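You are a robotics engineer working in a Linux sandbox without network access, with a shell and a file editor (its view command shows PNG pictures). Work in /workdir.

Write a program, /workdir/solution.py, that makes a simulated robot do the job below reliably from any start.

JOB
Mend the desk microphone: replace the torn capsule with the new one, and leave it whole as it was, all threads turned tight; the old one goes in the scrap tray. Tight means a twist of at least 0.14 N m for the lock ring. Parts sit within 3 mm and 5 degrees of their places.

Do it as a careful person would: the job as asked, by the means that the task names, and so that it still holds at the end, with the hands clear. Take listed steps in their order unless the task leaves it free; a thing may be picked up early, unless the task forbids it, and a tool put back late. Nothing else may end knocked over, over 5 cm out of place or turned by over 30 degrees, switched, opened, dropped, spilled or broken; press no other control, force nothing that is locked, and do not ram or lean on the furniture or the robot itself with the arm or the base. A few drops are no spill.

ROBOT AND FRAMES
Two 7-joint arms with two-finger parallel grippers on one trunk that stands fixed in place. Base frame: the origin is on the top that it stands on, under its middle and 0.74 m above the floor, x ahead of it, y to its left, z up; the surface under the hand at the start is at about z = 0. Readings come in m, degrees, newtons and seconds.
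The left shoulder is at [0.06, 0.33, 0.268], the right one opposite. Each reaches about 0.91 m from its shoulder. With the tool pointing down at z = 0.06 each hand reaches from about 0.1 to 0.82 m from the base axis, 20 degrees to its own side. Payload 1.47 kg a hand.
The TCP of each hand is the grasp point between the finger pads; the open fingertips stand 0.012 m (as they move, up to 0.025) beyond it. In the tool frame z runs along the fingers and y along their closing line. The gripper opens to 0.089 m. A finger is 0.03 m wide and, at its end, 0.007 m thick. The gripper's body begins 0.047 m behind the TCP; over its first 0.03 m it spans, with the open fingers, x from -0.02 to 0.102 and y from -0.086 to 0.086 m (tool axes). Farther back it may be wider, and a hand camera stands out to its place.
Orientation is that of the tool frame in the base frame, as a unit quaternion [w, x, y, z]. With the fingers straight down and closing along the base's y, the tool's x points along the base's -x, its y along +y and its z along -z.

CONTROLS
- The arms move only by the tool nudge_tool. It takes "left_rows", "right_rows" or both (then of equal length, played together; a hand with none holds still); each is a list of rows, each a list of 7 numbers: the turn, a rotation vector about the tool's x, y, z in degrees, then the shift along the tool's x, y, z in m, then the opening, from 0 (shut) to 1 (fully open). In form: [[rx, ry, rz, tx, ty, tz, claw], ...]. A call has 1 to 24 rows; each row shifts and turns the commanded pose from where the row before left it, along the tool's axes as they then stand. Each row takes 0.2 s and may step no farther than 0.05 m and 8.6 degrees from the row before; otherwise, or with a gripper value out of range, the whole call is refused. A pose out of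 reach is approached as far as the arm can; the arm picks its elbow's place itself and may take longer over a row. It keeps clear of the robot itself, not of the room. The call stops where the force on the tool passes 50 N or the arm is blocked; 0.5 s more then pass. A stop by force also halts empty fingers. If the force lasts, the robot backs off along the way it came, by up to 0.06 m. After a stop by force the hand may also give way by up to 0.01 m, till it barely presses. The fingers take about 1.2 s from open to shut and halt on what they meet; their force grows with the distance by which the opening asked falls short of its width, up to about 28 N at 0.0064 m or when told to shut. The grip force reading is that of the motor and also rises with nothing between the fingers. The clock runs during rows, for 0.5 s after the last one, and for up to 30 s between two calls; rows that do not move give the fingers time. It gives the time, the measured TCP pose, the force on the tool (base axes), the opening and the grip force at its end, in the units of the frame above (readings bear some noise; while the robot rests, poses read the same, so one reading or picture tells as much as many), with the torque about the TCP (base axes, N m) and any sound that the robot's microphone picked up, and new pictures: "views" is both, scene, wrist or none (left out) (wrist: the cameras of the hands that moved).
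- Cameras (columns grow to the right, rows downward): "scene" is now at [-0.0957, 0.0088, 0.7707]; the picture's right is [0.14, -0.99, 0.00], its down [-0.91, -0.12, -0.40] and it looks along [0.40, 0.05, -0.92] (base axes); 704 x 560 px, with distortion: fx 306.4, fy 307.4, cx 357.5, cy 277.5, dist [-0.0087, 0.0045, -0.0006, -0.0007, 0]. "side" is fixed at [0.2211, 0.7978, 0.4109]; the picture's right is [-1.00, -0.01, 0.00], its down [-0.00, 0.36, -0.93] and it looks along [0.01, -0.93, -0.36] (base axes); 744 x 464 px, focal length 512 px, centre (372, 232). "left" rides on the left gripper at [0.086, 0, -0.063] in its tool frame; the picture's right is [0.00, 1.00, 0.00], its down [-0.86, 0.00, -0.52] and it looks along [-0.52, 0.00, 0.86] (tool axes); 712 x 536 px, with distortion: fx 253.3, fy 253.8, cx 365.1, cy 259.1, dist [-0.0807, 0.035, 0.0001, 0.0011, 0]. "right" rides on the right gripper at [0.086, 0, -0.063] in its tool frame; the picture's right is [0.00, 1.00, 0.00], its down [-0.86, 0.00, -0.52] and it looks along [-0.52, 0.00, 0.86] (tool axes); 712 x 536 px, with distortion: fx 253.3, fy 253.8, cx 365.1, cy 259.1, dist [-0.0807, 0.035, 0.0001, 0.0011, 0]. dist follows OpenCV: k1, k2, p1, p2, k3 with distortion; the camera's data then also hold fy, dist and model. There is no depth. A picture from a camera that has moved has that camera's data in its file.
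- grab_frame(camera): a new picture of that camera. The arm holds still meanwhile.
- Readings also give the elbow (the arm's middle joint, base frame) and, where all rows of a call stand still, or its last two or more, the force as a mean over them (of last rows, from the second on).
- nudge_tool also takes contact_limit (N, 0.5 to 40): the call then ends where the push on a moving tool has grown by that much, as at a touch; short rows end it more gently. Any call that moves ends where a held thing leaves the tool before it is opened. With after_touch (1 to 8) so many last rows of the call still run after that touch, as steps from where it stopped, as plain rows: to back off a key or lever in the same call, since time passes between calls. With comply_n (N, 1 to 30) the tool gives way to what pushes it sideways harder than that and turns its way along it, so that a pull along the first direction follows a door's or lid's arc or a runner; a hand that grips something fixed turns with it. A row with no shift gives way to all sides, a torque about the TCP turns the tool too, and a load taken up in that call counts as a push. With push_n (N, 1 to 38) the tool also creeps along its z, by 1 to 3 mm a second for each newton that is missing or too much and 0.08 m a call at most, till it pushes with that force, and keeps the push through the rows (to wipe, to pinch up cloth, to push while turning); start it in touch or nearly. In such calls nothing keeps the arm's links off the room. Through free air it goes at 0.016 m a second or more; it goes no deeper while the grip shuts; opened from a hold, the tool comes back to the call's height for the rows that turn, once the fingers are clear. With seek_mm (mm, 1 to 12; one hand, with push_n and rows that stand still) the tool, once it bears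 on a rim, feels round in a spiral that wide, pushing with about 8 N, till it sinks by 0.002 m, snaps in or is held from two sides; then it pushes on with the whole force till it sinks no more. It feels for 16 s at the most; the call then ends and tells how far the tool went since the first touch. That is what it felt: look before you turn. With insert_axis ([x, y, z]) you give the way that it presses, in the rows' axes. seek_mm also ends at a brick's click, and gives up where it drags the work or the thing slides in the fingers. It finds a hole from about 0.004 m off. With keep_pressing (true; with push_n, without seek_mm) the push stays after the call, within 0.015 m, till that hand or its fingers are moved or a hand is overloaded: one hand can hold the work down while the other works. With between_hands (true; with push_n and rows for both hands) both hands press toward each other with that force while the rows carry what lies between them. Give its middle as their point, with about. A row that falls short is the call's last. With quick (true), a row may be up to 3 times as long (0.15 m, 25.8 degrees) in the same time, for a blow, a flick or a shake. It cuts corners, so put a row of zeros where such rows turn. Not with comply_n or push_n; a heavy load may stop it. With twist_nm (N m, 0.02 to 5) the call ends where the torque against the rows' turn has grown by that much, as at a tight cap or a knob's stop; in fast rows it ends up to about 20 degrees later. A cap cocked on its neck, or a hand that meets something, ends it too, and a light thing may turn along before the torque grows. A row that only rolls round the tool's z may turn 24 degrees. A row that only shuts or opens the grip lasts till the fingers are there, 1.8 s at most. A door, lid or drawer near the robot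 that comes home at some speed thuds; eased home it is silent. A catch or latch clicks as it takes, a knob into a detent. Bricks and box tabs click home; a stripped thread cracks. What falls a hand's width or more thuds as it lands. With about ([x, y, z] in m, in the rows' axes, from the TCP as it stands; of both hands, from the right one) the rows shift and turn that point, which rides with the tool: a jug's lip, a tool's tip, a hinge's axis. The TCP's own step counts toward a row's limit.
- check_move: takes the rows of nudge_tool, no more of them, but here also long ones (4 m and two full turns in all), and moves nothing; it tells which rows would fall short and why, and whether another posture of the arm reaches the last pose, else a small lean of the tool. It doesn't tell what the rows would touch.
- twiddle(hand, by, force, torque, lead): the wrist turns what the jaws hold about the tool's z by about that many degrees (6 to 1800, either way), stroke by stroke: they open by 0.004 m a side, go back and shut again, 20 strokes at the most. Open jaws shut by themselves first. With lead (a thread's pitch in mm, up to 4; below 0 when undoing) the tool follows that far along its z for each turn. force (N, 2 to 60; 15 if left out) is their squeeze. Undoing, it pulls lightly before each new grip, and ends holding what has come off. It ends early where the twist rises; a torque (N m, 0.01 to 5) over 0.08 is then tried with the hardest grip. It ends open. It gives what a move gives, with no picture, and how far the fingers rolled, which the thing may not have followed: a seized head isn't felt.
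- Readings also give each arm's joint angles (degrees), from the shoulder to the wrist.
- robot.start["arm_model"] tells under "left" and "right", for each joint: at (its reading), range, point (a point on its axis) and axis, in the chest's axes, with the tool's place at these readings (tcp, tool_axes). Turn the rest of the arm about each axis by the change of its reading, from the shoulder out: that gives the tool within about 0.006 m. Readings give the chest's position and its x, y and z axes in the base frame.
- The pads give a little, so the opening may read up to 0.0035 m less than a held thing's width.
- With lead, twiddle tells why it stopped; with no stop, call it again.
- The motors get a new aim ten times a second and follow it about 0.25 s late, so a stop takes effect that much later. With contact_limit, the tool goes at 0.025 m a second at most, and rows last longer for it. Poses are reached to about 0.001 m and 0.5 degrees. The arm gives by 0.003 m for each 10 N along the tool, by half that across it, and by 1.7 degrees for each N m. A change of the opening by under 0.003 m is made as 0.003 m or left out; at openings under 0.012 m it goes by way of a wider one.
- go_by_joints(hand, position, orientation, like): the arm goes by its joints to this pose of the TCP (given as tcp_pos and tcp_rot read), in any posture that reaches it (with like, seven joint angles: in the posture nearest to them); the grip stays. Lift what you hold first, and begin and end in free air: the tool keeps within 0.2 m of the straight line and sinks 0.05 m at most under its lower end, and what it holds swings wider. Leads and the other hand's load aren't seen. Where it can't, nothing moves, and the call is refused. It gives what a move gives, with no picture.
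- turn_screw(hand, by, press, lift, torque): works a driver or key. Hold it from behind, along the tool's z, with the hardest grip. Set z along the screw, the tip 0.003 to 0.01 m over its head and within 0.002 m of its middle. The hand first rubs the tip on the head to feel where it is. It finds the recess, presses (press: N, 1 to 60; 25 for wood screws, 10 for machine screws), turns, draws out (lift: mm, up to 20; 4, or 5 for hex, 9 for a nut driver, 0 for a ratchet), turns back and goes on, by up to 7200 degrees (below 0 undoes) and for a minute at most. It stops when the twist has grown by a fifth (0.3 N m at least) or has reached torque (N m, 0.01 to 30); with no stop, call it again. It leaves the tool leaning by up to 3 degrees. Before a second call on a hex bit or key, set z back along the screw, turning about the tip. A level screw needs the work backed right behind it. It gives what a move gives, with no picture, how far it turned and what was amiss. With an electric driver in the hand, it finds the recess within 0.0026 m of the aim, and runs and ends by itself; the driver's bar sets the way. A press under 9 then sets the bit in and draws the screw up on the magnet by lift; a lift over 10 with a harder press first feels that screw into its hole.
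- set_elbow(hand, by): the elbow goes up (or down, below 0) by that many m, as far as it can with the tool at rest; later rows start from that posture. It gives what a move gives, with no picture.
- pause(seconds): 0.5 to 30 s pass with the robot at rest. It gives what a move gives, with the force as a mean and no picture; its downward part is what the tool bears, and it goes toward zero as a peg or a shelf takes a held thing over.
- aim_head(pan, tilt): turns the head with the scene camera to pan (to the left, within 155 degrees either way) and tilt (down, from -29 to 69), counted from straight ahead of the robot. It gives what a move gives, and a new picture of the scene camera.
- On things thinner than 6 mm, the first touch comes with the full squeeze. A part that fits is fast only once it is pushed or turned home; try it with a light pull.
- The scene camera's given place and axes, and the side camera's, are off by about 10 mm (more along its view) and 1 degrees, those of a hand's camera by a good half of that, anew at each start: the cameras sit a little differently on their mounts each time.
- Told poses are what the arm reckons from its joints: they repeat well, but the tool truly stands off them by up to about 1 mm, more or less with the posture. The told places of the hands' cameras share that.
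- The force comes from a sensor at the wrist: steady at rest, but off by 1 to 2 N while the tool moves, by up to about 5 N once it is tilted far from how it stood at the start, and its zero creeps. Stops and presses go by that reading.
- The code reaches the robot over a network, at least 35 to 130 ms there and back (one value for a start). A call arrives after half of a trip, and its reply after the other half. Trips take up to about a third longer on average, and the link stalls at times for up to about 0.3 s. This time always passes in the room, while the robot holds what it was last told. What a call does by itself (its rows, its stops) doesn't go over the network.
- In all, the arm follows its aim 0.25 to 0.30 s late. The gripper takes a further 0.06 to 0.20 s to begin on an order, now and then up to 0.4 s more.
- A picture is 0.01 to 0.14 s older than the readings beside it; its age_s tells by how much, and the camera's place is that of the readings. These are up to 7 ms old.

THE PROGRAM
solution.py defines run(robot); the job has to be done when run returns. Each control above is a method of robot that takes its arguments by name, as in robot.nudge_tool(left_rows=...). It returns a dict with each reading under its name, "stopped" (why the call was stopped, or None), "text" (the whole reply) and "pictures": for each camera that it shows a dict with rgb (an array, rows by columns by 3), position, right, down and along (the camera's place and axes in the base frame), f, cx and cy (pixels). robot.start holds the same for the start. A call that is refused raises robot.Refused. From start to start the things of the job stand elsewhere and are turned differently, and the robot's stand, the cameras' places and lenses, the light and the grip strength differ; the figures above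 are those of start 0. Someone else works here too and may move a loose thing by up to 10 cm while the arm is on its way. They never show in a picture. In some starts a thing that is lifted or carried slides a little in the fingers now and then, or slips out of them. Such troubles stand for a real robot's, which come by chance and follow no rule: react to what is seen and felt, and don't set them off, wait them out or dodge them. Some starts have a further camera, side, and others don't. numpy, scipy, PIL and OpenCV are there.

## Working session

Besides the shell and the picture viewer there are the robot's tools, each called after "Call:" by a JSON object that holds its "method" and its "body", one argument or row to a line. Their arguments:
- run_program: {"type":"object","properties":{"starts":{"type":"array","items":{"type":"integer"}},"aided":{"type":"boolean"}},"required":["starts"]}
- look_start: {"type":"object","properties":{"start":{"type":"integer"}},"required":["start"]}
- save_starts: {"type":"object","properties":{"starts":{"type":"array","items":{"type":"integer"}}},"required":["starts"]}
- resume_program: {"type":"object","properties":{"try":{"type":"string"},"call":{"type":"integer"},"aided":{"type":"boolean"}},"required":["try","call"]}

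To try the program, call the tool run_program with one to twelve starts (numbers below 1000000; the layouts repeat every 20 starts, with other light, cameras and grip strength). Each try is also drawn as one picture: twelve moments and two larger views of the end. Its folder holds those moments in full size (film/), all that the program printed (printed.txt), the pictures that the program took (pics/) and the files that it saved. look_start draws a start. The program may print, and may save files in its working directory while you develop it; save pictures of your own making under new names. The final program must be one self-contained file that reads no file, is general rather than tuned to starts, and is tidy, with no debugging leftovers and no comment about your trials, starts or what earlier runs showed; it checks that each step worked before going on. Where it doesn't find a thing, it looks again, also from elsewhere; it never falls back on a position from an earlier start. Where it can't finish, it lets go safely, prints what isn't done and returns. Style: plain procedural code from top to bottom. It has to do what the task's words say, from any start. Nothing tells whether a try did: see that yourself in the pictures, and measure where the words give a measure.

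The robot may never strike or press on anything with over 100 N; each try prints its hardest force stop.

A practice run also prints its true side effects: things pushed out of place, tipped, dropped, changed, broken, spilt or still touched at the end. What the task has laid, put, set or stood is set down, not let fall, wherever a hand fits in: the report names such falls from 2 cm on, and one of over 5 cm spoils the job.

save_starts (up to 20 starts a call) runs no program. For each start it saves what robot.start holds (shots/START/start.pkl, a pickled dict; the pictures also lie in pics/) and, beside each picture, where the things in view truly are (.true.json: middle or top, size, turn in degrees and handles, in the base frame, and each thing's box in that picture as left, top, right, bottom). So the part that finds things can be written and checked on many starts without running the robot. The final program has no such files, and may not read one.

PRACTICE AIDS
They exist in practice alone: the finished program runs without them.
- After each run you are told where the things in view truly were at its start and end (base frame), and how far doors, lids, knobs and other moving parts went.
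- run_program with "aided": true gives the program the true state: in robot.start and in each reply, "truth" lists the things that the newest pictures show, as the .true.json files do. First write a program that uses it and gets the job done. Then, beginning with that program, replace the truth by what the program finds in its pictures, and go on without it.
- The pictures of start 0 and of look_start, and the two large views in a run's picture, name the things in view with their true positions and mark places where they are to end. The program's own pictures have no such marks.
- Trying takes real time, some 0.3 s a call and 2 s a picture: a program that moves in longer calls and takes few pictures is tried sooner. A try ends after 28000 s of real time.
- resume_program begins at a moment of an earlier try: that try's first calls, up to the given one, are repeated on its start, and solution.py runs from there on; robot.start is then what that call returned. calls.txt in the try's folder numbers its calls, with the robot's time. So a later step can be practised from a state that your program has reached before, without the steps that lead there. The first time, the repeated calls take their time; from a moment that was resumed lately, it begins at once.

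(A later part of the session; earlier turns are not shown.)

```bash
cd /workdir && cat main.py
```

```text
"""Mend the desk microphone: take it apart, scrap the torn capsule, fit the new one, close it again."""
import cv2
import numpy as np
from scipy.spatial.transform import Rotation

RING, GRILLE, SCREEN = 'lock ring', 'mesh grille', 'pop screen'
NEW, TORN = 'new capsule', 'torn capsule'
MIC, TRAY, LEAFLET = 'microphone body', 'scrap tray', 'microphone leaflet'

# Sizes in m. hold: the TCP over the part's foot in a grip from above. seat: the foot's height on the
# microphone. waist: where, from its foot, a part that lies on its side is taken.
PARTS = {
    RING: dict(width=0.057, height=0.016, hold=0.030, seat=0.077, waist=0.008),
    GRILLE: dict(width=0.044, height=0.066, hold=0.044, seat=0.086, waist=0.033),
    SCREEN: dict(width=0.037, height=0.050, hold=0.036, seat=0.092, waist=0.025),
    NEW: dict(width=0.028, height=0.038, hold=0.037, seat=0.098, waist=0.024),
    TORN: dict(width=0.028, height=0.038, hold=0.037, seat=0.098, waist=0.024),
}
CAPSULE_THICKNESS = 0.012
PITCH = 0.001
THREAD_LENGTH = 0.003
TIGHT = 0.21                        # N m, half as much again as the job asks for
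FULL_OPENING = 0.089
HOVER = 0.215                       # TCP height at which a held part clears the whole microphone
LEAN_TO_TAKE, LEAN_TO_STAND = -55, 35   # a quarter turn between them stands a lying part up
UP = np.array([0.0, 0.0, 1.0])
SIDE = {'right': 1, 'left': -1}

bot = {}        # the robot, its last readings, the hand at work and what that holds
things = {}     # name -> pos (on the table, z = 0), yaw and, for the parts, lying


class Trouble(Exception):
    """A step did not work out."""


class Dropped(Trouble):
    """The held part has left the fingers."""


# ---------------------------------------------------------------- geometry

def heading(yaw):
    return np.array([np.cos(np.radians(yaw)), np.sin(np.radians(yaw)), 0.0])


def bearing(vector):
    return np.degrees(np.arctan2(vector[1], vector[0]))


def tool(yaw, lean=0):
    """Fingers down, the hand camera looking along yaw; a lean above 0 puts the camera underneath."""
    return Rotation.from_euler('ZY', [yaw, -lean], degrees=True).as_matrix() @ np.diag([-1.0, 1.0, -1.0])


def at_height(p, z):
    return np.array([p[0], p[1], z])


def fingertip(opening):
    """How far the fingertips stand beyond the TCP."""
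    return np.sqrt(0.055 ** 2 - (opening / 2 - 0.009) ** 2) - 0.030


def other(hand):
    return 'left' if hand == 'right' else 'right'


def shoulder(hand):
    return at_height(bot['arms'][hand]['point'][0], 0)


def chain(hand, q):
    """Points on the joints' axes, those axes, and the tool's pose, for the joint angles q."""
    arm = bot['arms'][hand]
    turns = Rotation.from_rotvec(arm['axis'] * (q - arm['at'])[:, None], degrees=True).as_matrix()
    R, shift, points, axes = np.eye(3), np.zeros(3), [], []
    for turn, axis, point in zip(turns, arm['axis'], arm['point']):
        points.append(R @ point + shift)
        axes.append(R @ axis)
        shift = shift + R @ (point - turn @ point)
        R = R @ turn
    return np.array(points), np.array(axes), R @ arm['tcp'] + shift, R @ arm['tool_axes'].T


def posture(hand, p, R, q=None):
    """Joint angles for a tool pose, near q or else with the elbow up; None if out of reach."""
    if q is None:
        way = bearing(p - shoulder(hand))
        roll = (way - bearing(np.cross(R[:, 1], UP))) % 360 - 180
        q = np.array([SIDE[hand] * way, 0, 0, 120, 0, 60, SIDE[hand] * roll])
    low, high = bot['arms'][hand]['range'].T
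    willing = np.array([1, 1, 0.03, 1, 1, 1, 1])
    for _ in range(20):
        points, axes, p_now, R_now = chain(hand, q)
        error = np.r_[p - p_now, 0.2 * Rotation.from_matrix(R @ R_now.T).as_rotvec()]
        if np.linalg.norm(error) < 0.0005:
            return q
        J = np.vstack([np.cross(axes, p_now - points).T, 0.2 * axes.T]) * willing
        step = willing * np.degrees(J.T @ np.linalg.solve(J @ J.T + 1e-4 * np.eye(6), error))
        q = np.clip(q + step / max(1, np.abs(step).max() / 30), low + 3, high - 3)
    return None


# ---------------------------------------------------------------- what is in the way

def shoulder_posts(hand, turn):
    """An arm's column and the housing that stands out from its inner side."""
    base = shoulder(hand)
    bulge = base + 0.07 * heading(SIDE[hand] * (turn + 90))
    return [(*base[:2], 0.055, 0, 0.33), (*bulge[:2], 0.055, 0.2, 0.36)]


def thing_posts(name):
    """A thing as upright cylinders: x, y, radius, bottom, top."""
    thing = things[name]
    pos, along, across = thing['pos'], heading(thing['yaw']), heading(thing['yaw'] + 90)
    if name == MIC:
        return [(*pos[:2], 0.066, 0, 0.02), (*pos[:2], 0.029, 0, 0.152)]
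    if name == TRAY:
        return [(*(pos + a * along + b * across)[:2], 0.028, 0, 0.025)
                for a in (-0.04, 0, 0.04) for b in (-0.025, 0.025)]
    if name == LEAFLET:
        return [(*(pos + a * along + b * across)[:2], 0.03, 0, min(0.27, 1.4 * b + 0.035))
                for a in np.linspace(-0.19, 0.19, 11) for b in (0.025, 0.06, 0.095, 0.13, 0.17)]
    part = PARTS[name]
    if thing['lying']:
        return [(*pos[:2], np.hypot(part['width'], part['height']) / 2, 0, part['width'])]
    return [(*pos[:2], part['width'] / 2, 0, part['height'])]


def posts(hand, but=None):
    """All that a hand has to keep clear of: the mast, the resting arm and the things on the table."""
    found = [(0, 0, 0.04, 0, 0.12), (-0.025, 0, 0.035, 0, 0.2), (-0.05, 0, 0.035, 0, 0.35), (-0.09, 0, 0.05, 0, 0.9)]
    found += shoulder_posts(other(hand), 70)
    found.append((*rest_pose(other(hand), 70)[0][:2], 0.11, 0.66, 1.0))
    found += bot['clutter']
    for name in things:
        if name != but:
            found += thing_posts(name)
    return found


def clearance(hand, q, obstacles, opening, load=False):
    """The least gap between the obstacles and the hand, the wrist and the forearm."""
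    points, _, p, R = chain(hand, q)
    finger, knuckle = opening / 2 + 0.004, opening / 2 + 0.024
    balls = [(x, s * y, z, r) for s in (-1, 1) for x, y, z, r in (
        (0.007, finger, 0.006, 0.01), (-0.007, finger, 0.006, 0.01), (0, knuckle, -0.03, 0.018),
        (0, 0.025, -0.085, 0.038), (0.082, 0.028, -0.07, 0.022))]
    balls += [(0.05, 0, -0.11, 0.02), (0, 0, -0.14, 0.042), (0, 0, -0.19, 0.045), (0, 0, -0.25, 0.05)]
    if load:
        balls.append((0, 0, 0.018, 0.03))
    balls = np.array(balls)
    forearm = points[5] + np.outer([0, 0.25, 0.5], points[3] - points[5])
    centres = np.vstack([p + balls[:, :3] @ R.T, forearm])
    radii = np.r_[balls[:, 3], 0.065, 0.055, 0.055]
    post = np.array(obstacles + shoulder_posts(hand, q[0]))
    aside = np.linalg.norm(centres[:, None, :2] - post[:, :2], axis=2) - post[:, 2]
    beyond = np.maximum(post[:, 3] - centres[:, 2:], centres[:, 2:] - post[:, 4])
    gap = np.hypot(np.maximum(aside, 0), np.maximum(beyond, 0)) + np.minimum(np.maximum(aside, beyond), 0)
    walls = np.minimum(0.66 - centres[:, 0], 0.62 - np.abs(centres[:, 1]))
    return (np.minimum(gap.min(axis=1), walls) - radii).min()


def ease(hand, p, R, top, but=None, opening=0.07):
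    """How freely a hand comes straight down from top to a pose: up to 0.03, below 0 if it can't."""
    obstacles = posts(hand, but)
    low, high = bot['arms'][hand]['range'].T
    q, worst = None, 0.03
    for z in np.linspace(top, p[2], 3):
        q = posture(hand, at_height(p, z), R, q)
        if q is None:
            return -1
        slack = min((q - low).min(), (high - q).min(), abs(q[5]) - 6, q[3] - 30)
        worst = min(worst, clearance(hand, q, obstacles, opening), 0.002 * (slack - 3))
        if worst < 0:
            break
    return worst


def easiest(options, rate, enough=0.02, least=0.004):
    """The first option that is rated enough, else the best that can be done at all, else None."""
    best, best_rating = None, least
    for option in options:
        rating = rate(option)
        if rating >= enough:
            return option
        if rating > best_rating:
            best, best_rating = option, rating
    return best


def yaws_for(hand, p, step=30):
    """Yaws of a hand over p, those first that leave its wrist the most play."""
    middle = bearing(p - shoulder(hand)) + 180
    return [middle + turn for turn in sorted(range(-150, 151, step), key=abs)]


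def bare_spots(hand, near, but=None):
    """Places on the table with room around them, in the hand's good reach, the nearest first."""
    spots = np.array([(x, y, 0) for x in np.arange(0.08, 0.56, 0.03) for y in np.arange(-0.42, 0.43, 0.03)])
    post = np.array([post for post in posts(hand, but) + shoulder_posts(hand, 0) if post[3] < 0.1])
    room = (np.linalg.norm(spots[:, None, :2] - post[:, :2], axis=2) - post[:, 2]).min(axis=1)
    reach = np.linalg.norm(spots - shoulder(hand), axis=1)
    cost = np.linalg.norm(spots - near, axis=1) + 10 * np.maximum(0, 0.09 - room)
    return [spots[i] for i in np.argsort(cost) if room[i] > 0.045 and 0.26 < reach[i] < 0.62]


# ---------------------------------------------------------------- moving

def reading(name):
    return np.array(bot['reply'][bot['hand'] + '_' + name], float)


def pose():
    w, x, y, z = reading('tcp_rot')
    return reading('tcp_pos'), Rotation.from_quat([x, y, z, w]).as_matrix()


def act(control, **arguments):
    """Call a control, keep its readings, and notice when the held part is gone."""
    bot['reply'] = getattr(bot['robot'], control)(**arguments)
    held = bot['held']
    if held and reading('opening') < 0.004:
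        bot['held'] = None
        raise Dropped('the %s slipped out of the fingers' % held['name'])
    return bot['reply']


def nudge(rows, **options):
    """Play rows (turn and shift) with the present grip; tells why they were stopped, if they were."""
    rows = [[*map(float, row), bot['claw'][bot['hand']]] for row in rows]
    for first in range(0, len(rows), 24):
        stopped = act('nudge_tool', **{bot['hand'] + '_rows': rows[first:first + 24]}, **options)['stopped']
        if stopped:
            return stopped
    return None


def stay(rows, **options):
    return nudge([[0] * 6] * rows, **options)


def move(p, R=None, step=0.04, **options):
    """Go straight to a pose. Tells whether something stopped the hand on the way."""
    p0, R0 = pose()
    turn = np.zeros(3) if R is None else Rotation.from_matrix(R0.T @ R).as_rotvec(degrees=True)
    count = int(max(np.linalg.norm(p - p0) / step, np.linalg.norm(turn) / 8)) + 1
    turned = R0 @ Rotation.from_rotvec(np.outer(np.arange(count), turn) / count, degrees=True).as_matrix()
    stopped = nudge([[*turn / count, *R_row.T @ (p - p0) / count] for R_row in turned], **options)
    if not options and (stopped or np.linalg.norm(pose()[0] - p) > 0.008):
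        raise Trouble('the %s hand was held up on its way' % bot['hand'])
    return bool(stopped)


def rise(z):
    p = pose()[0]
    if p[2] < z - 0.005:
        move(at_height(p, z))


def roll(degrees, lead=0.0, step=20, **options):
    count = int(np.ceil(abs(degrees) / step))
    return nudge([[0, 0, degrees / count, 0, 0, lead * degrees / 360 / count]] * count, **options)


def jaws(opening, **options):
    """Open or shut the fingers; gives the opening that they come to."""
    bot['claw'][bot['hand']] = float(min(1.0, opening / FULL_OPENING))
    stay(1, **options)
    return float(reading('opening'))


def swing(q):
    """Go by the joints to the posture q."""
    p, R = chain(bot['hand'], q)[2:]
    x, y, z, w = Rotation.from_matrix(R).as_quat()
    try:
        act('go_by_joints', hand=bot['hand'], position=p.tolist(), orientation=[w, x, y, z], like=q.tolist())
    except bot['robot'].Refused as refusal:
        raise Trouble('the %s arm found no way (%s)' % (bot['hand'], refusal))
    if np.linalg.norm(pose()[0] - p) > 0.01:
        raise Trouble('the %s arm was held up on its way' % bot['hand'])


def routes(hand, q, p, R):
    """Ways from the posture q to a pose, as a height to rise to and the postures to pass; low ones first."""
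    p0, R0 = chain(hand, q)[2:]
    goal = posture(hand, p, R)
    if goal is None:
        return
    for height in (0, 0.14, HOVER, 0.3):
        first = posture(hand, at_height(p0, max(p0[2], height)), R0, q)
        last = posture(hand, at_height(p, max(p[2], height)), R, goal)
        if first is None or last is None:
            continue
        yield height, [first, last]
        middle = (first + last) / 2
        p_mid, R_mid = chain(hand, middle)[2:]
        inward = heading(bearing(shoulder(hand) - p_mid))
        for shift in (0.05 * UP, 0.1 * inward, 0.1 * inward + 0.08 * UP, 0.2 * inward, -0.08 * inward):
            by_way = posture(hand, p_mid + shift, R_mid, middle)
            if by_way is not None:
                yield height, [first, by_way, last]


def travel(p, R):
    """Take the hand through free air to a pose, by a route that keeps clear of everything."""
    hand = bot['hand']
    obstacles, opening = posts(hand) + [(0, 0, 2, -1, 0)], float(reading('opening'))

    def gap(route):
        stops = route[1]
        return min(clearance(hand, a + (b - a) * part, obstacles, opening, bot['held'])
                   for a, b in zip(stops, stops[1:]) for part in np.linspace(0, 1, 13))

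    route = easiest(routes(hand, reading('joint angles'), p, R), gap, enough=0.014, least=-0.004)
    if route is None:
        raise Trouble('the %s hand has no clear way' % hand)
    rise(route[0])
    for q in route[1][1:]:
        swing(q)
    if route[0] > p[2]:
        move(p, R)


def rest_pose(hand, inward):
    """High over the arm's own shoulder, turned by so many degrees toward the middle."""
    way = SIDE[hand] * inward
    return shoulder(hand) + 0.27 * heading(way) + 0.68 * UP, tool(way + 180)


def rest(hand, inward=25):
    bot['hand'] = hand
    p, R = rest_pose(hand, inward)
    if pose()[0][2] < 0.6:
        travel(p, R)
    elif np.linalg.norm(pose()[0] - p) > 0.02:
        swing(posture(hand, p, R))


def use(hand):
    """Put a hand to work; the other one rests with its shoulder housing turned away from the table."""
    if bot['working'] != hand:
        rest(other(hand))
        rest(hand)
        rest(other(hand), 70)
    bot['hand'] = bot['working'] = hand


def hands():
    """Both hands, the one that works on the microphone first."""
    return [bot['fitter'], other(bot['fitter'])]


# ---------------------------------------------------------------- seeing (stubs)

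# ---------------------------------------------------------------- taking and putting down

def look_from_above(name):
    """Fly over a thing with the hand at work and measure it."""
    hand = bot['hand']
    pos = things[name]['pos']
    views = [(at_height(pos + aside * heading(bearing(pos - shoulder(hand))), HOVER), tool(yaw))
             for aside in (0, -0.06, 0.06, -0.12) for yaw in yaws_for(hand, pos)]
    view = easiest(views, lambda view: ease(hand, *view, HOVER))
    if view is None:
        raise Trouble('no view of the %s' % name)
    travel(*view)
    measure(name)


def grips_from_above(hand, name, pos, yaw, lying):
    """Poses in which a hand that points down holds a part that stands or lies so on the table."""
    part = PARTS[name]
    if lying:
        p = at_height(pos, max(0.002, part['width'] / 2 - 0.014) + fingertip(part['width']))
    else:
        p = at_height(pos, part['hold'])
    yaws = yaws_for(hand, p)
    if lying or name in (NEW, TORN):
        yaws = sorted((yaw, yaw + 180), key=lambda option: -np.cos(np.radians(option - yaws[0])))
    return [(p, tool(option)) for option in yaws]


def leaning_grip(name, pos, yaw):
    """The pose that takes a lying part from its head's side, the fingers' low corners just off the table."""
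    R = tool(yaw, LEAN_TO_TAKE)
    return at_height(pos, 0.0015) - R @ [-0.015, 0, fingertip(PARTS[name]['width'])], R


def rate_on_table(hand, name):
    return lambda grip: ease(hand, *grip, HOVER, but=name, opening=PARTS[name]['width'] + 0.022)


def close_on(name, width):
    """Shut the fingers and check that they have met this part."""
    opening = jaws(0)
    if abs(opening - width) > 0.003:
        jaws(min(FULL_OPENING, max(width, opening) + 0.02))
        return False
    return True


def take_from_table(name, grips):
    """Take a part by the easiest of grips(thing), after a close look that shows it still there."""
    hand, part = bot['hand'], PARTS[name]
    for _ in range(4):
        before = dict(things[name])
        grip = easiest(grips(before), rate_on_table(hand, name))
        if grip is None:
            raise Trouble('the %s hand cannot get at the %s' % (hand, name))
        width = CAPSULE_THICKNESS if name in (NEW, TORN) and not before['lying'] else part['width']
        opening = min(FULL_OPENING, part['width'] + 0.026)
        jaws(opening)
        yaw = bearing(np.cross(grip[1][:, 1], UP))
        close_view = (at_height(before['pos'], part['height'] + 0.07), tool(yaw))
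        if ease(hand, *close_view, HOVER) > 0.004:
            travel(*close_view)
            measure(name)
        else:
            look_from_above(name)
        now = things[name]
        if np.linalg.norm(now['pos'] - before['pos']) > 0.015 or now['lying'] != before['lying']:
            if now['lying'] != before['lying']:
                raise Trouble('the %s has toppled' % name)
            continue
        p, R = max(grips(now), key=lambda option: np.trace(option[1].T @ grip[1]))
        if abs(R[2, 2]) < 0.9:
            travel(p + 0.07 * UP, R)
        move(at_height(p, p[2] + min(0.03, part['height'])), R)
        blocked = move(p, R, contact_limit=4) and pose()[0][2] > p[2] + 0.003
        if not blocked and close_on(name, width):
            p, R = pose()
            bot['held'] = dict(name=name, foot=R.T @ (now['pos'] - p))
            del things[name]
            move(p + 0.05 * UP)
            return
        rise(0.13)
    raise Trouble('the %s could not be gripped' % name)


def put_down(p, R, yaw, lying=False):
    """Lower the held part until it bears at about this pose, let go and draw the hand up."""
    name = bot['held']['name']
    travel(p + 0.06 * UP, R)
    move(p + 0.02 * UP, R)
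    for limit in (2, 4):
        if move(p - 0.012 * UP, R, step=0.01, contact_limit=limit) and pose()[0][2] < p[2] + 0.003:
            break
    bot['held'] = None
    jaws(min(FULL_OPENING, PARTS[name]['width'] + 0.022))
    rise(PARTS[name]['height'] + 0.07)


def set_aside(near):
    """Stand the part that is held from above on a bare place of the table."""
    hand, name = bot['hand'], bot['held']['name']
    options = ((at_height(spot, PARTS[name]['hold']), tool(yaw))
               for spot in bare_spots(hand, near)[:40] for yaw in yaws_for(hand, spot, 50)[:3])
    p, R = easiest(options, rate_on_table(hand, name)) or (None, None)
    if p is None:
        raise Trouble('no room for the %s' % name)
    yaw = bearing(np.cross(R[:, 1], UP))
    put_down(p, R, yaw)
    things[name] = dict(pos=at_height(p, 0), yaw=yaw, lying=False)
```

```bash
cd /workdir && cat dev/layouts.py dev/base.py dev/tab.py dev/mont.py; ls shots/0 shots/0/pics; cat shots/0/pics/*scene*.true.json | head -150; ls runs
```

```text
import json,glob,pickle,sys,numpy as np
sys.path.insert(0,'/workdir')
import main as m
def truth(i):
    T={}
    for f in glob.glob(f'/workdir/shots/{i}/pics/*.true.json'):
        d=json.load(open(f)); d=d if isinstance(d,list) else d.get('things',d)
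        for t in d:
            if 'centre' in t: T[t['name']]=t
    return T
def leaflet(t):
    yaw=t['yaw']; n=m.heading(yaw+90)
    return dict(pos=m.at_height(np.array(t['centre'])-n*t['size'][1]/2,0),yaw=yaw)
def setup(i):
    s=pickle.load(open(f'/workdir/shots/{i}/start.pkl','rb')); T=truth(i)
    m.bot.update(arms={},clutter=[],held=None,reply=s)
    for h in m.SIDE:
        a={k:np.array(v,float) for k,v in s['arm_model'][h].items()}
        a['point']+=s['chest position']; a['tcp']+=s['chest position']; m.bot['arms'][h]=a
    m.things.clear()
    P=lambda n: m.at_height(T[n]['centre'],0)
    m.things[m.MIC]=dict(pos=P(m.MIC),yaw=T[m.MIC]['yaw'])
    m.things[m.TRAY]=dict(pos=P(m.TRAY),yaw=T[m.TRAY]['yaw']) if m.TRAY in T else dict(pos=np.array([.225,.23,0]),yaw=-90)
    m.things[m.LEAFLET]=leaflet(T[m.LEAFLET])
    u=T[m.NEW]['yaw']-90
    m.things[m.NEW]=dict(pos=P(m.NEW)+0.005*m.heading(u),yaw=u,lying=True)
    return T
if __name__=='__main__':
    import time
    for i in range(20):
        T=setup(i); t0=time.time()
        out=f'{i:2d} '
        mic=m.things[m.MIC]; new=m.things[m.NEW]
        for h in ('right','left'):
            mid=m.yaws_for(h,mic['pos'])[0]
            e=[m.ease(h,m.at_height(mic['pos'],.107),m.tool(mid+d),m.HOVER,but=m.MIC,opening=.075) for d in range(-165,166,15)]
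            out+=h[0]+':'+''.join('#' if v>.019 else '+' if v>.004 else '.' for v in e)
            f=lambda g: max(m.rate_on_table(h,m.NEW)(x) for x in g)
            tray=max(m.ease(h,m.at_height(m.things[m.TRAY]['pos'],.04),m.tool(y),.12,but=m.TRAY,opening=.03) for y in m.yaws_for(h,m.things[m.TRAY]['pos']))
            bl=max(m.ease(h,m.at_height(mic['pos'],.135),m.tool(mic['yaw']+d),m.HOVER,but=m.MIC,opening=.04) for d in (0,180))
            out+=' bl%4.0f new%4.0f/%4.0f tray%4.0f  '%tuple(max(-9,1000*v) for v in (bl,f(m.grips_from_above(h,m.NEW,new['pos'],new['yaw'],True)),f([m.leaning_grip(m.NEW,new['pos'],new['yaw'])]),tray))
        print(out,'%.1fs'%(time.time()-t0))
import numpy as np, cv2, pickle, os, sys
from scipy.spatial.transform import Rotation as Rot
np.set_printoptions(precision=4, suppress=True, linewidth=160)
S = {}
def init(robot):
    S['robot'] = robot; S['r'] = robot.start
    S['claw'] = {h: min(1.0, robot.start[h + '_opening'] / 0.089) if robot.start[h+'_grip_force']<5 else 0.0 for h in ('left', 'right')}
    S['cmd'] = {h: pose(h) for h in ('left', 'right')}
def pose(hand, r=None):
    r = r or S['r']
    w, x, y, z = r[hand + '_tcp_rot']
    return np.array(r[hand + '_tcp_pos'], float), Rot.from_quat([x, y, z, w]).as_matrix()
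def rz(d): return Rot.from_euler('z', d, degrees=True).as_matrix()
def ry(d): return Rot.from_euler('y', d, degrees=True).as_matrix()
def rx(d): return Rot.from_euler('x', d, degrees=True).as_matrix()
DOWN = np.diag([-1., 1, -1])
def down(yaw=0, tilt=0):
    return rz(yaw) @ ry(-tilt) @ DOWN
def rows_to(p, R, p1, R1, claw, step=0.04, turn=8.0, n=None):
    rv = Rot.from_matrix(R.T @ R1).as_rotvec()
    n = n or max(1, int(np.ceil(max(np.linalg.norm(p1 - p) / step, np.degrees(np.linalg.norm(rv)) / turn))))
    rows = []
    for i in range(n):
        Ri = R @ Rot.from_rotvec(rv * i / n).as_matrix()
        rows.append([*np.degrees(rv / n), *(Ri.T @ (p1 - p) / n), claw])
    return [[float(v) for v in r] for r in rows]
def call(name, **k):
    r = getattr(S['robot'], name)(**k)
    if 'left_tcp_pos' in r: S['r'] = r
    if name in ('twiddle','go_by_joints'): S['cmd'][k['hand']]=pose(k['hand'])
    return r
def show(hand, tag='', q=False):
    r = S['r']; p, R = pose(hand); pc,Rc=S['cmd'][hand]
    print(f"[{r['clock']:.1f}] {tag} {hand[0]} p={p} e={np.round(1000*(p-pc),1)} a={np.degrees(Rot.from_matrix(Rc.T@R).magnitude()):.1f} F={r[hand+'_contact_force']} T={r[hand+'_wrist_torque']} op={r[hand+'_opening']} gf={r[hand+'_grip_force']}", r[hand+'_joint angles'] if q else '', (r['stopped'] or '')[:90], [l for l in r['text'].split('\n') if 'sound' in l.lower() or 'heard' in l.lower()] or '')
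def nudge(hand, rows, **k):
    for i in range(0, len(rows), 24):
        r = call('nudge_tool', **{hand + '_rows': rows[i:i + 24]}, **k)
        p,R=S['cmd'][hand]
        for w in rows[i:i+24]:
            p=p+R@np.array(w[3:6]); R=R@Rot.from_rotvec(w[:3],degrees=True).as_matrix()
        S['cmd'][hand]=(p,R)
        if r['stopped'] or 'push_n' in k or 'comply_n' in k or np.linalg.norm(p-pose(hand)[0])>0.004:
            if not r['stopped'] and 'reach' in r['text']: extra(r)
            S['cmd'][hand]=pose(hand)
            break
    S['claw'][hand] = rows[-1][6]
    return r
def move(hand, p1=None, R1=None, claw=None, step=0.04, turn=8.0, q=False, **k):
    p, R = S['cmd'][hand]
    p1 = p if p1 is None else np.array(p1, float)
    R1 = R if R1 is None else R1
    claw = S['claw'][hand] if claw is None else claw
    r = nudge(hand, rows_to(p, R, p1, R1, claw, step, turn), **k)
    show(hand, 'move', q)
    return r
def by(hand, d, **k):
    return move(hand, S['cmd'][hand][0]+np.array(d), **k)
def grip(hand, claw, **k):
    r = nudge(hand, [[0, 0, 0, 0, 0, 0, claw]], **k); show(hand, 'grip'); return r
def roll(hand, deg, lead=0, per=20, **k):
    n=int(np.ceil(abs(deg)/per))
    r=nudge(hand,[[0,0,deg/n,0,0,lead*deg/n/360,S['claw'][hand]]]*n,**k); show(hand,f'roll{deg}'); return r
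CAM_P = np.array([0.086, 0, -0.063]); CAM_A = np.array([-0.52, 0, 0.855])
def cam_at(target, dist, R):
    return np.array(target) - dist * (R @ CAM_A) - R @ CAM_P
def truth(r=None):
    r = r or S['r']
    return {t['name']: t for t in r.get('truth', []) if 'centre' in t}
def pic(cam):
    return call('grab_frame', camera=cam)
def tr(cam='side', names=None):
    r = pic(cam)
    for t in r.get('truth', []):
        if 'centre' in t and (any(n in t['name'] for n in names) if names else ('leaflet' not in t['name'] and 'tray' not in t['name'] and 'box' not in t['name'])):
            print('    ', t['name'], t['centre'], 'size', t['size'], 'yaw', t['yaw'], 'tilt', t['tilt'], t['foot_top_z'])
    return truth(r)
def extra(r):
    print('    TEXT:', ' | '.join(l for l in r['text'].split('\n') if not l.startswith(('left_', 'right_', 'chest', 'head pan', 'clock'))))
def weigh(h):
    call('pause',seconds=1.0); show(h,'weigh')
def gbj(h,p,R,like=None):
    q=Rot.from_matrix(R).as_quat()
    r=call('go_by_joints',hand=h,position=list(map(float,p)),orientation=[q[3],*q[:3]],like=like); S['cmd'][h]=(np.array(p,float),R); show(h,'gbj',True)
def settle(h,p,R=None,tol=0.0002):
    for i in range(6):
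        pm,Rm=pose(h); e=np.array(p)-pm
        if np.linalg.norm(e)<tol: break
        pc,Rc=S['cmd'][h]
        nudge(h,rows_to(pc,Rc,pc+e,Rc if R is None else R@Rm.T@Rc,S['claw'][h]))
        print('   settle',np.round(1000*e,1),'->',np.round(1000*(np.array(p)-pose(h)[0]),1), '' if R is None else np.round(Rot.from_matrix(R@pose(h)[1].T).as_rotvec(degrees=True),2))
def uv(a): return np.array([np.cos(np.radians(a)),np.sin(np.radians(a)),0])
def sync(h): S['cmd'][h]=pose(h)
def still(h,n,**k):
    r=nudge(h,[[0,0,0,0,0,0,S['claw'][h]]]*n,**k); return r
import pickle,json,glob
for i in range(20):
    T={}
    for c in ['scene','left','right','side']:
        for t in json.load(open(f'shots/{i}/pics/000_{c}.true.json'))['things']:
            if 'centre' in t: T[t['name']]=t
    print(i,' | '.join(f"{k[:14]} {v['centre'][0]:.3f} {v['centre'][1]:.3f} {v['yaw']:.0f}" for k,v in sorted(T.items()) if k not in('lock ring','mesh grille')))
import sys,glob
from PIL import Image, ImageDraw
# mont.py out cols scale l,t,r,b|- files
out,cols,sc,crop=sys.argv[1],int(sys.argv[2]),float(sys.argv[3]),sys.argv[4]
ims=[]
for f in sys.argv[5:]:
    im=Image.open(f).convert('RGB')
    if crop!='-': im=im.crop(tuple(int(v) for v in crop.split(',')))
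    im=im.resize((int(im.width*sc),int(im.height*sc)),Image.BICUBIC)
    ImageDraw.Draw(im).text((3,3),'/'.join(f.split('/')[-3::2]),fill=(255,255,0))
    ims.append(im)
w=max(i.width for i in ims);h=max(i.height for i in ims)
W=Image.new('RGB',(w*cols,h*((len(ims)+cols-1)//cols)))
for k,im in enumerate(ims): W.paste(im,((k%cols)*w,(k//cols)*h))
W.save(out)
shots/0:
pics
start.pkl

shots/0/pics:
000_left.json
000_left.png
000_left.true.json
000_right.json
000_right.png
000_right.true.json
000_scene.json
000_scene.png
000_scene.true.json
000_side.json
000_side.png
000_side.true.json
{"time_s": 0.0, "things": [{"name": "microphone body", "centre": [0.206, 0.066, 0.053], "size": [0.132, 0.132, 0.106], "yaw": -37.0, "tilt": 0, "foot_top_z": [0.0, 0.106], "box": [329, 268, 378, 313]}, {"name": "mesh grille", "centre": [0.206, 0.066, 0.119], "size": [0.049, 0.049, 0.066], "yaw": -37.0, "tilt": 0, "foot_top_z": [0.086, 0.152], "box": [343, 257, 362, 284]}, {"name": "new capsule", "centre": [0.264, -0.273, 0.007], "size": [0.028, 0.014, 0.038], "yaw": -11.0, "tilt": 92, "foot_top_z": [-0.001, 0.014], "box": [473, 279, 488, 291]}, {"name": "lock ring", "centre": [0.206, 0.066, 0.085], "size": [0.057, 0.057, 0.016], "yaw": -37.0, "tilt": 0, "foot_top_z": [0.077, 0.093], "box": [341, 269, 365, 289]}, {"name": "scrap tray", "top": [0.225, 0.28, 0.003], "size": [0.108, 0.078], "yaw": -90.0}, {"name": "microphone leaflet", "centre": [0.447, 0.067, 0.133], "size": [0.42, 0.193, 0.265], "yaw": -82.0, "tilt": 0, "foot_top_z": [0.0, 0.265], "box": [277, 128, 456, 243]}, {"name": "scrap tray", "centre": [0.225, 0.28, 0.013], "size": [0.12, 0.09, 0.025], "yaw": -90.0, "tilt": 0, "foot_top_z": [0.0, 0.025], "box": [250, 252, 302, 290]}]}002_start0
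003_start0
004_start0
005_start0
006_start0
007_start0
008_start0
009_start0
010_start0
011_start0
012_start0
013_start0
014_start0
015_start0
016_start0
017_start0
018_start0
019_start0
020_start0
021_start0
```

View /workdir/start0/pics/000_scene.png

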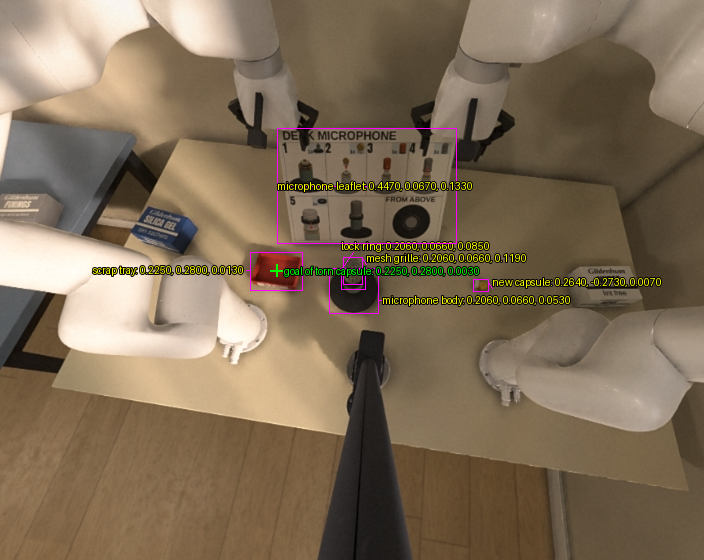

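```bash
cd /workdir && python3 dev/tab.py && python3 dev/mont.py my/scenes.png 5 0.62 130,100,660,440 $(for i in $(seq 0 19); do echo shots/$i/pics/000_scene.png; done) && time python3 dev/layouts.py
```

```text
0 microphone bod 0.206 0.066 -37 | microphone lea 0.447 0.067 -82 | new capsule 0.264 -0.273 -11 | scrap tray 0.225 0.280 -90
1 microphone bod 0.241 0.013 -142 | microphone lea 0.449 0.048 -89 | new capsule 0.179 -0.162 -166 | scrap tray 0.225 0.280 -90
2 microphone bod 0.182 -0.002 -118 | microphone lea 0.550 0.061 -93 | new capsule 0.234 -0.296 43 | scrap tray 0.275 0.230 -90
3 microphone bod 0.167 -0.060 -146 | microphone lea 0.449 0.037 -89 | new capsule 0.195 -0.207 -33 | scrap tray 0.225 0.330 -90
4 microphone bod 0.196 -0.138 -103 | microphone lea 0.550 -0.126 -107 | new capsule 0.189 0.084 -43 | scrap tray 0.275 0.180 -90
5 microphone bod 0.293 0.086 -120 | microphone lea 0.509 0.105 -90 | new capsule 0.166 -0.251 -134 | scrap tray 0.225 0.330 -90
6 microphone bod 0.160 -0.041 -61 | microphone lea 0.488 -0.167 -73 | new capsule 0.216 -0.173 -156 | scrap tray 0.225 0.180 -90
7 microphone bod 0.269 0.095 -75 | microphone lea 0.484 0.141 -90 | new capsule 0.134 -0.192 -175 | scrap tray 0.275 0.380 -90 | silica gel box 0.345 0.720 -99
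8 microphone bod 0.074 0.164 -137 | microphone lea 0.471 0.047 -99 | new capsule 0.136 -0.003 -58 | scrap tray 0.225 0.430 -90 | silica gel box 0.295 0.770 -99
9 microphone bod 0.214 -0.026 -153 | microphone lea 0.552 -0.218 -87 | new capsule 0.263 -0.236 148 | scrap tray 0.275 0.180 -90
10 lint free wipe 0.295 -0.630 -81 | microphone bod 0.135 -0.147 -137 | microphone lea 0.460 0.013 -81 | new capsule 0.288 -0.053 -36
11 microphone bod 0.361 -0.015 -106 | microphone lea 0.591 0.048 -94 | new capsule 0.162 -0.083 33 | scrap tray 0.162 0.051 18
12 microphone bod 0.052 0.168 -72 | microphone lea 0.501 0.093 -94 | new capsule 0.274 0.077 -116 | scrap tray 0.283 0.194 67 | silica gel box 0.295 0.770 -99
13 lint free wipe 0.345 -0.680 -81 | microphone bod 0.165 -0.071 -100 | microphone lea 0.537 -0.161 -78 | new capsule 0.289 -0.315 -130 | scrap tray 0.275 0.180 -90
14 microphone bod 0.142 0.117 -60 | microphone lea 0.448 0.246 -108 | new capsule 0.381 -0.060 1 | scrap tray 0.225 0.380 -90 | silica gel box 0.295 0.720 -99
15 microphone bod 0.241 -0.019 -143 | microphone lea 0.506 0.084 -90 | new capsule 0.120 -0.210 -144 | scrap tray 0.225 0.230 -90
16 lint free wipe 0.295 -0.630 -81 | microphone bod 0.211 -0.118 -13 | microphone lea 0.469 0.056 -83 | new capsule 0.253 -0.245 -19 | scrap tray 0.225 0.230 -90
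17 microphone bod 0.316 -0.034 -40 | microphone lea 0.610 0.028 -90 | new capsule 0.170 0.085 118 | scrap tray 0.275 0.230 -90
18 microphone bod 0.264 0.057 -118 | microphone lea 0.496 0.124 -92 | new capsule 0.294 -0.155 -155 | scrap tray 0.225 0.330 -90
19 microphone bod 0.333 -0.053 -79 | microphone lea 0.553 -0.093 -93 | new capsule 0.078 -0.129 -89 | scrap tray 0.225 0.130 -90
 0 r:+#####################+ bl  30 new  -4/   2 tray  30  l:+#####################+ bl  30 new  30/  -9 tray  -9   0.2s
 1 r:+#####################+ bl  30 new  -5/   2 tray  30  l:+#####################+ bl  30 new  30/  30 tray  -9   0.2s
 2 r:+#####################+ bl  30 new  -9/   0 tray  30  l:+#####################+ bl  30 new  30/  -9 tray   1   0.2s
 3 r:+#####################+ bl  30 new  -9/  -9 tray  30  l:+#####################+ bl  30 new  30/  -9 tray  -9   0.2s
 4 r:+++++++++++++++++++++++ bl  18 new  30/   1 tray  30  l:+#####################+ bl  30 new  21/  -1 tray  15   0.2s
 5 r:+#####################+ bl  30 new  -9/  -9 tray  30  l:+#####################+ bl  30 new  10/  11 tray  -9   0.2s
 6 r:+#####################+ bl  30 new  -9/  -1 tray  30  l:+#####################+ bl  30 new  30/  -1 tray  -4   0.2s
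 7 r:+#####################+ bl  30 new  -9/  -9 tray  -9  l:+#####################+ bl  30 new   2/  25 tray  -5   0.2s
 8 r:+########+......+#####+ bl  30 new  27/  -9 tray  -9  l:....................... bl  -9 new  28/  -9 tray  -9   0.2s
 9 r:+#####################+ bl  30 new  -6/  -9 tray  30  l:+#####################+ bl  30 new  30/  30 tray  15   0.2s
10 r:....................... bl  -5 new   5/  -9 tray  30  l:+#####################+ bl  30 new  30/  -5 tray  -9   0.3s
11 r:+#####################+ bl  30 new  15/   6 tray  30  l:+#####################+ bl  30 new  30/   4 tray  28   0.2s
12 r:+#####+++.......+#++##+ bl  18 new   4/  -9 tray  30  l:....................... bl  -1 new   4/  -9 tray  14   0.2s
13 r:+#####################+ bl  30 new  -8/  -9 tray  30  l:+#####################+ bl  30 new  29/  21 tray  15   0.2s
14 r:+#####################+ bl  30 new  30/  26 tray  -9  l:+++++++++++++++++++++++ bl  14 new  30/  -9 tray  -9   0.2s
15 r:+#####################+ bl  30 new  -9/  -9 tray  30  l:+#####################+ bl  30 new  22/  -9 tray  -9   0.2s
16 r:+#####################+ bl  26 new  -6/  -8 tray  30  l:+#####################+ bl  30 new  30/  -9 tray  -9   0.2s
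17 r:+#####################+ bl  30 new  30/  17 tray  30  l:+#####################+ bl  30 new  17/  14 tray   2   0.2s
18 r:+#####################+ bl  30 new  24/  -9 tray  30  l:+#####################+ bl  30 new  30/  -9 tray  -9   0.2s
19 r:+#####################+ bl  30 new  -9/   4 tray  30  l:+#####################+ bl  30 new  29/  -9 tray  13   0.2s
real	0m4.358s
user	0m4.313s
sys	0m0.133s
```

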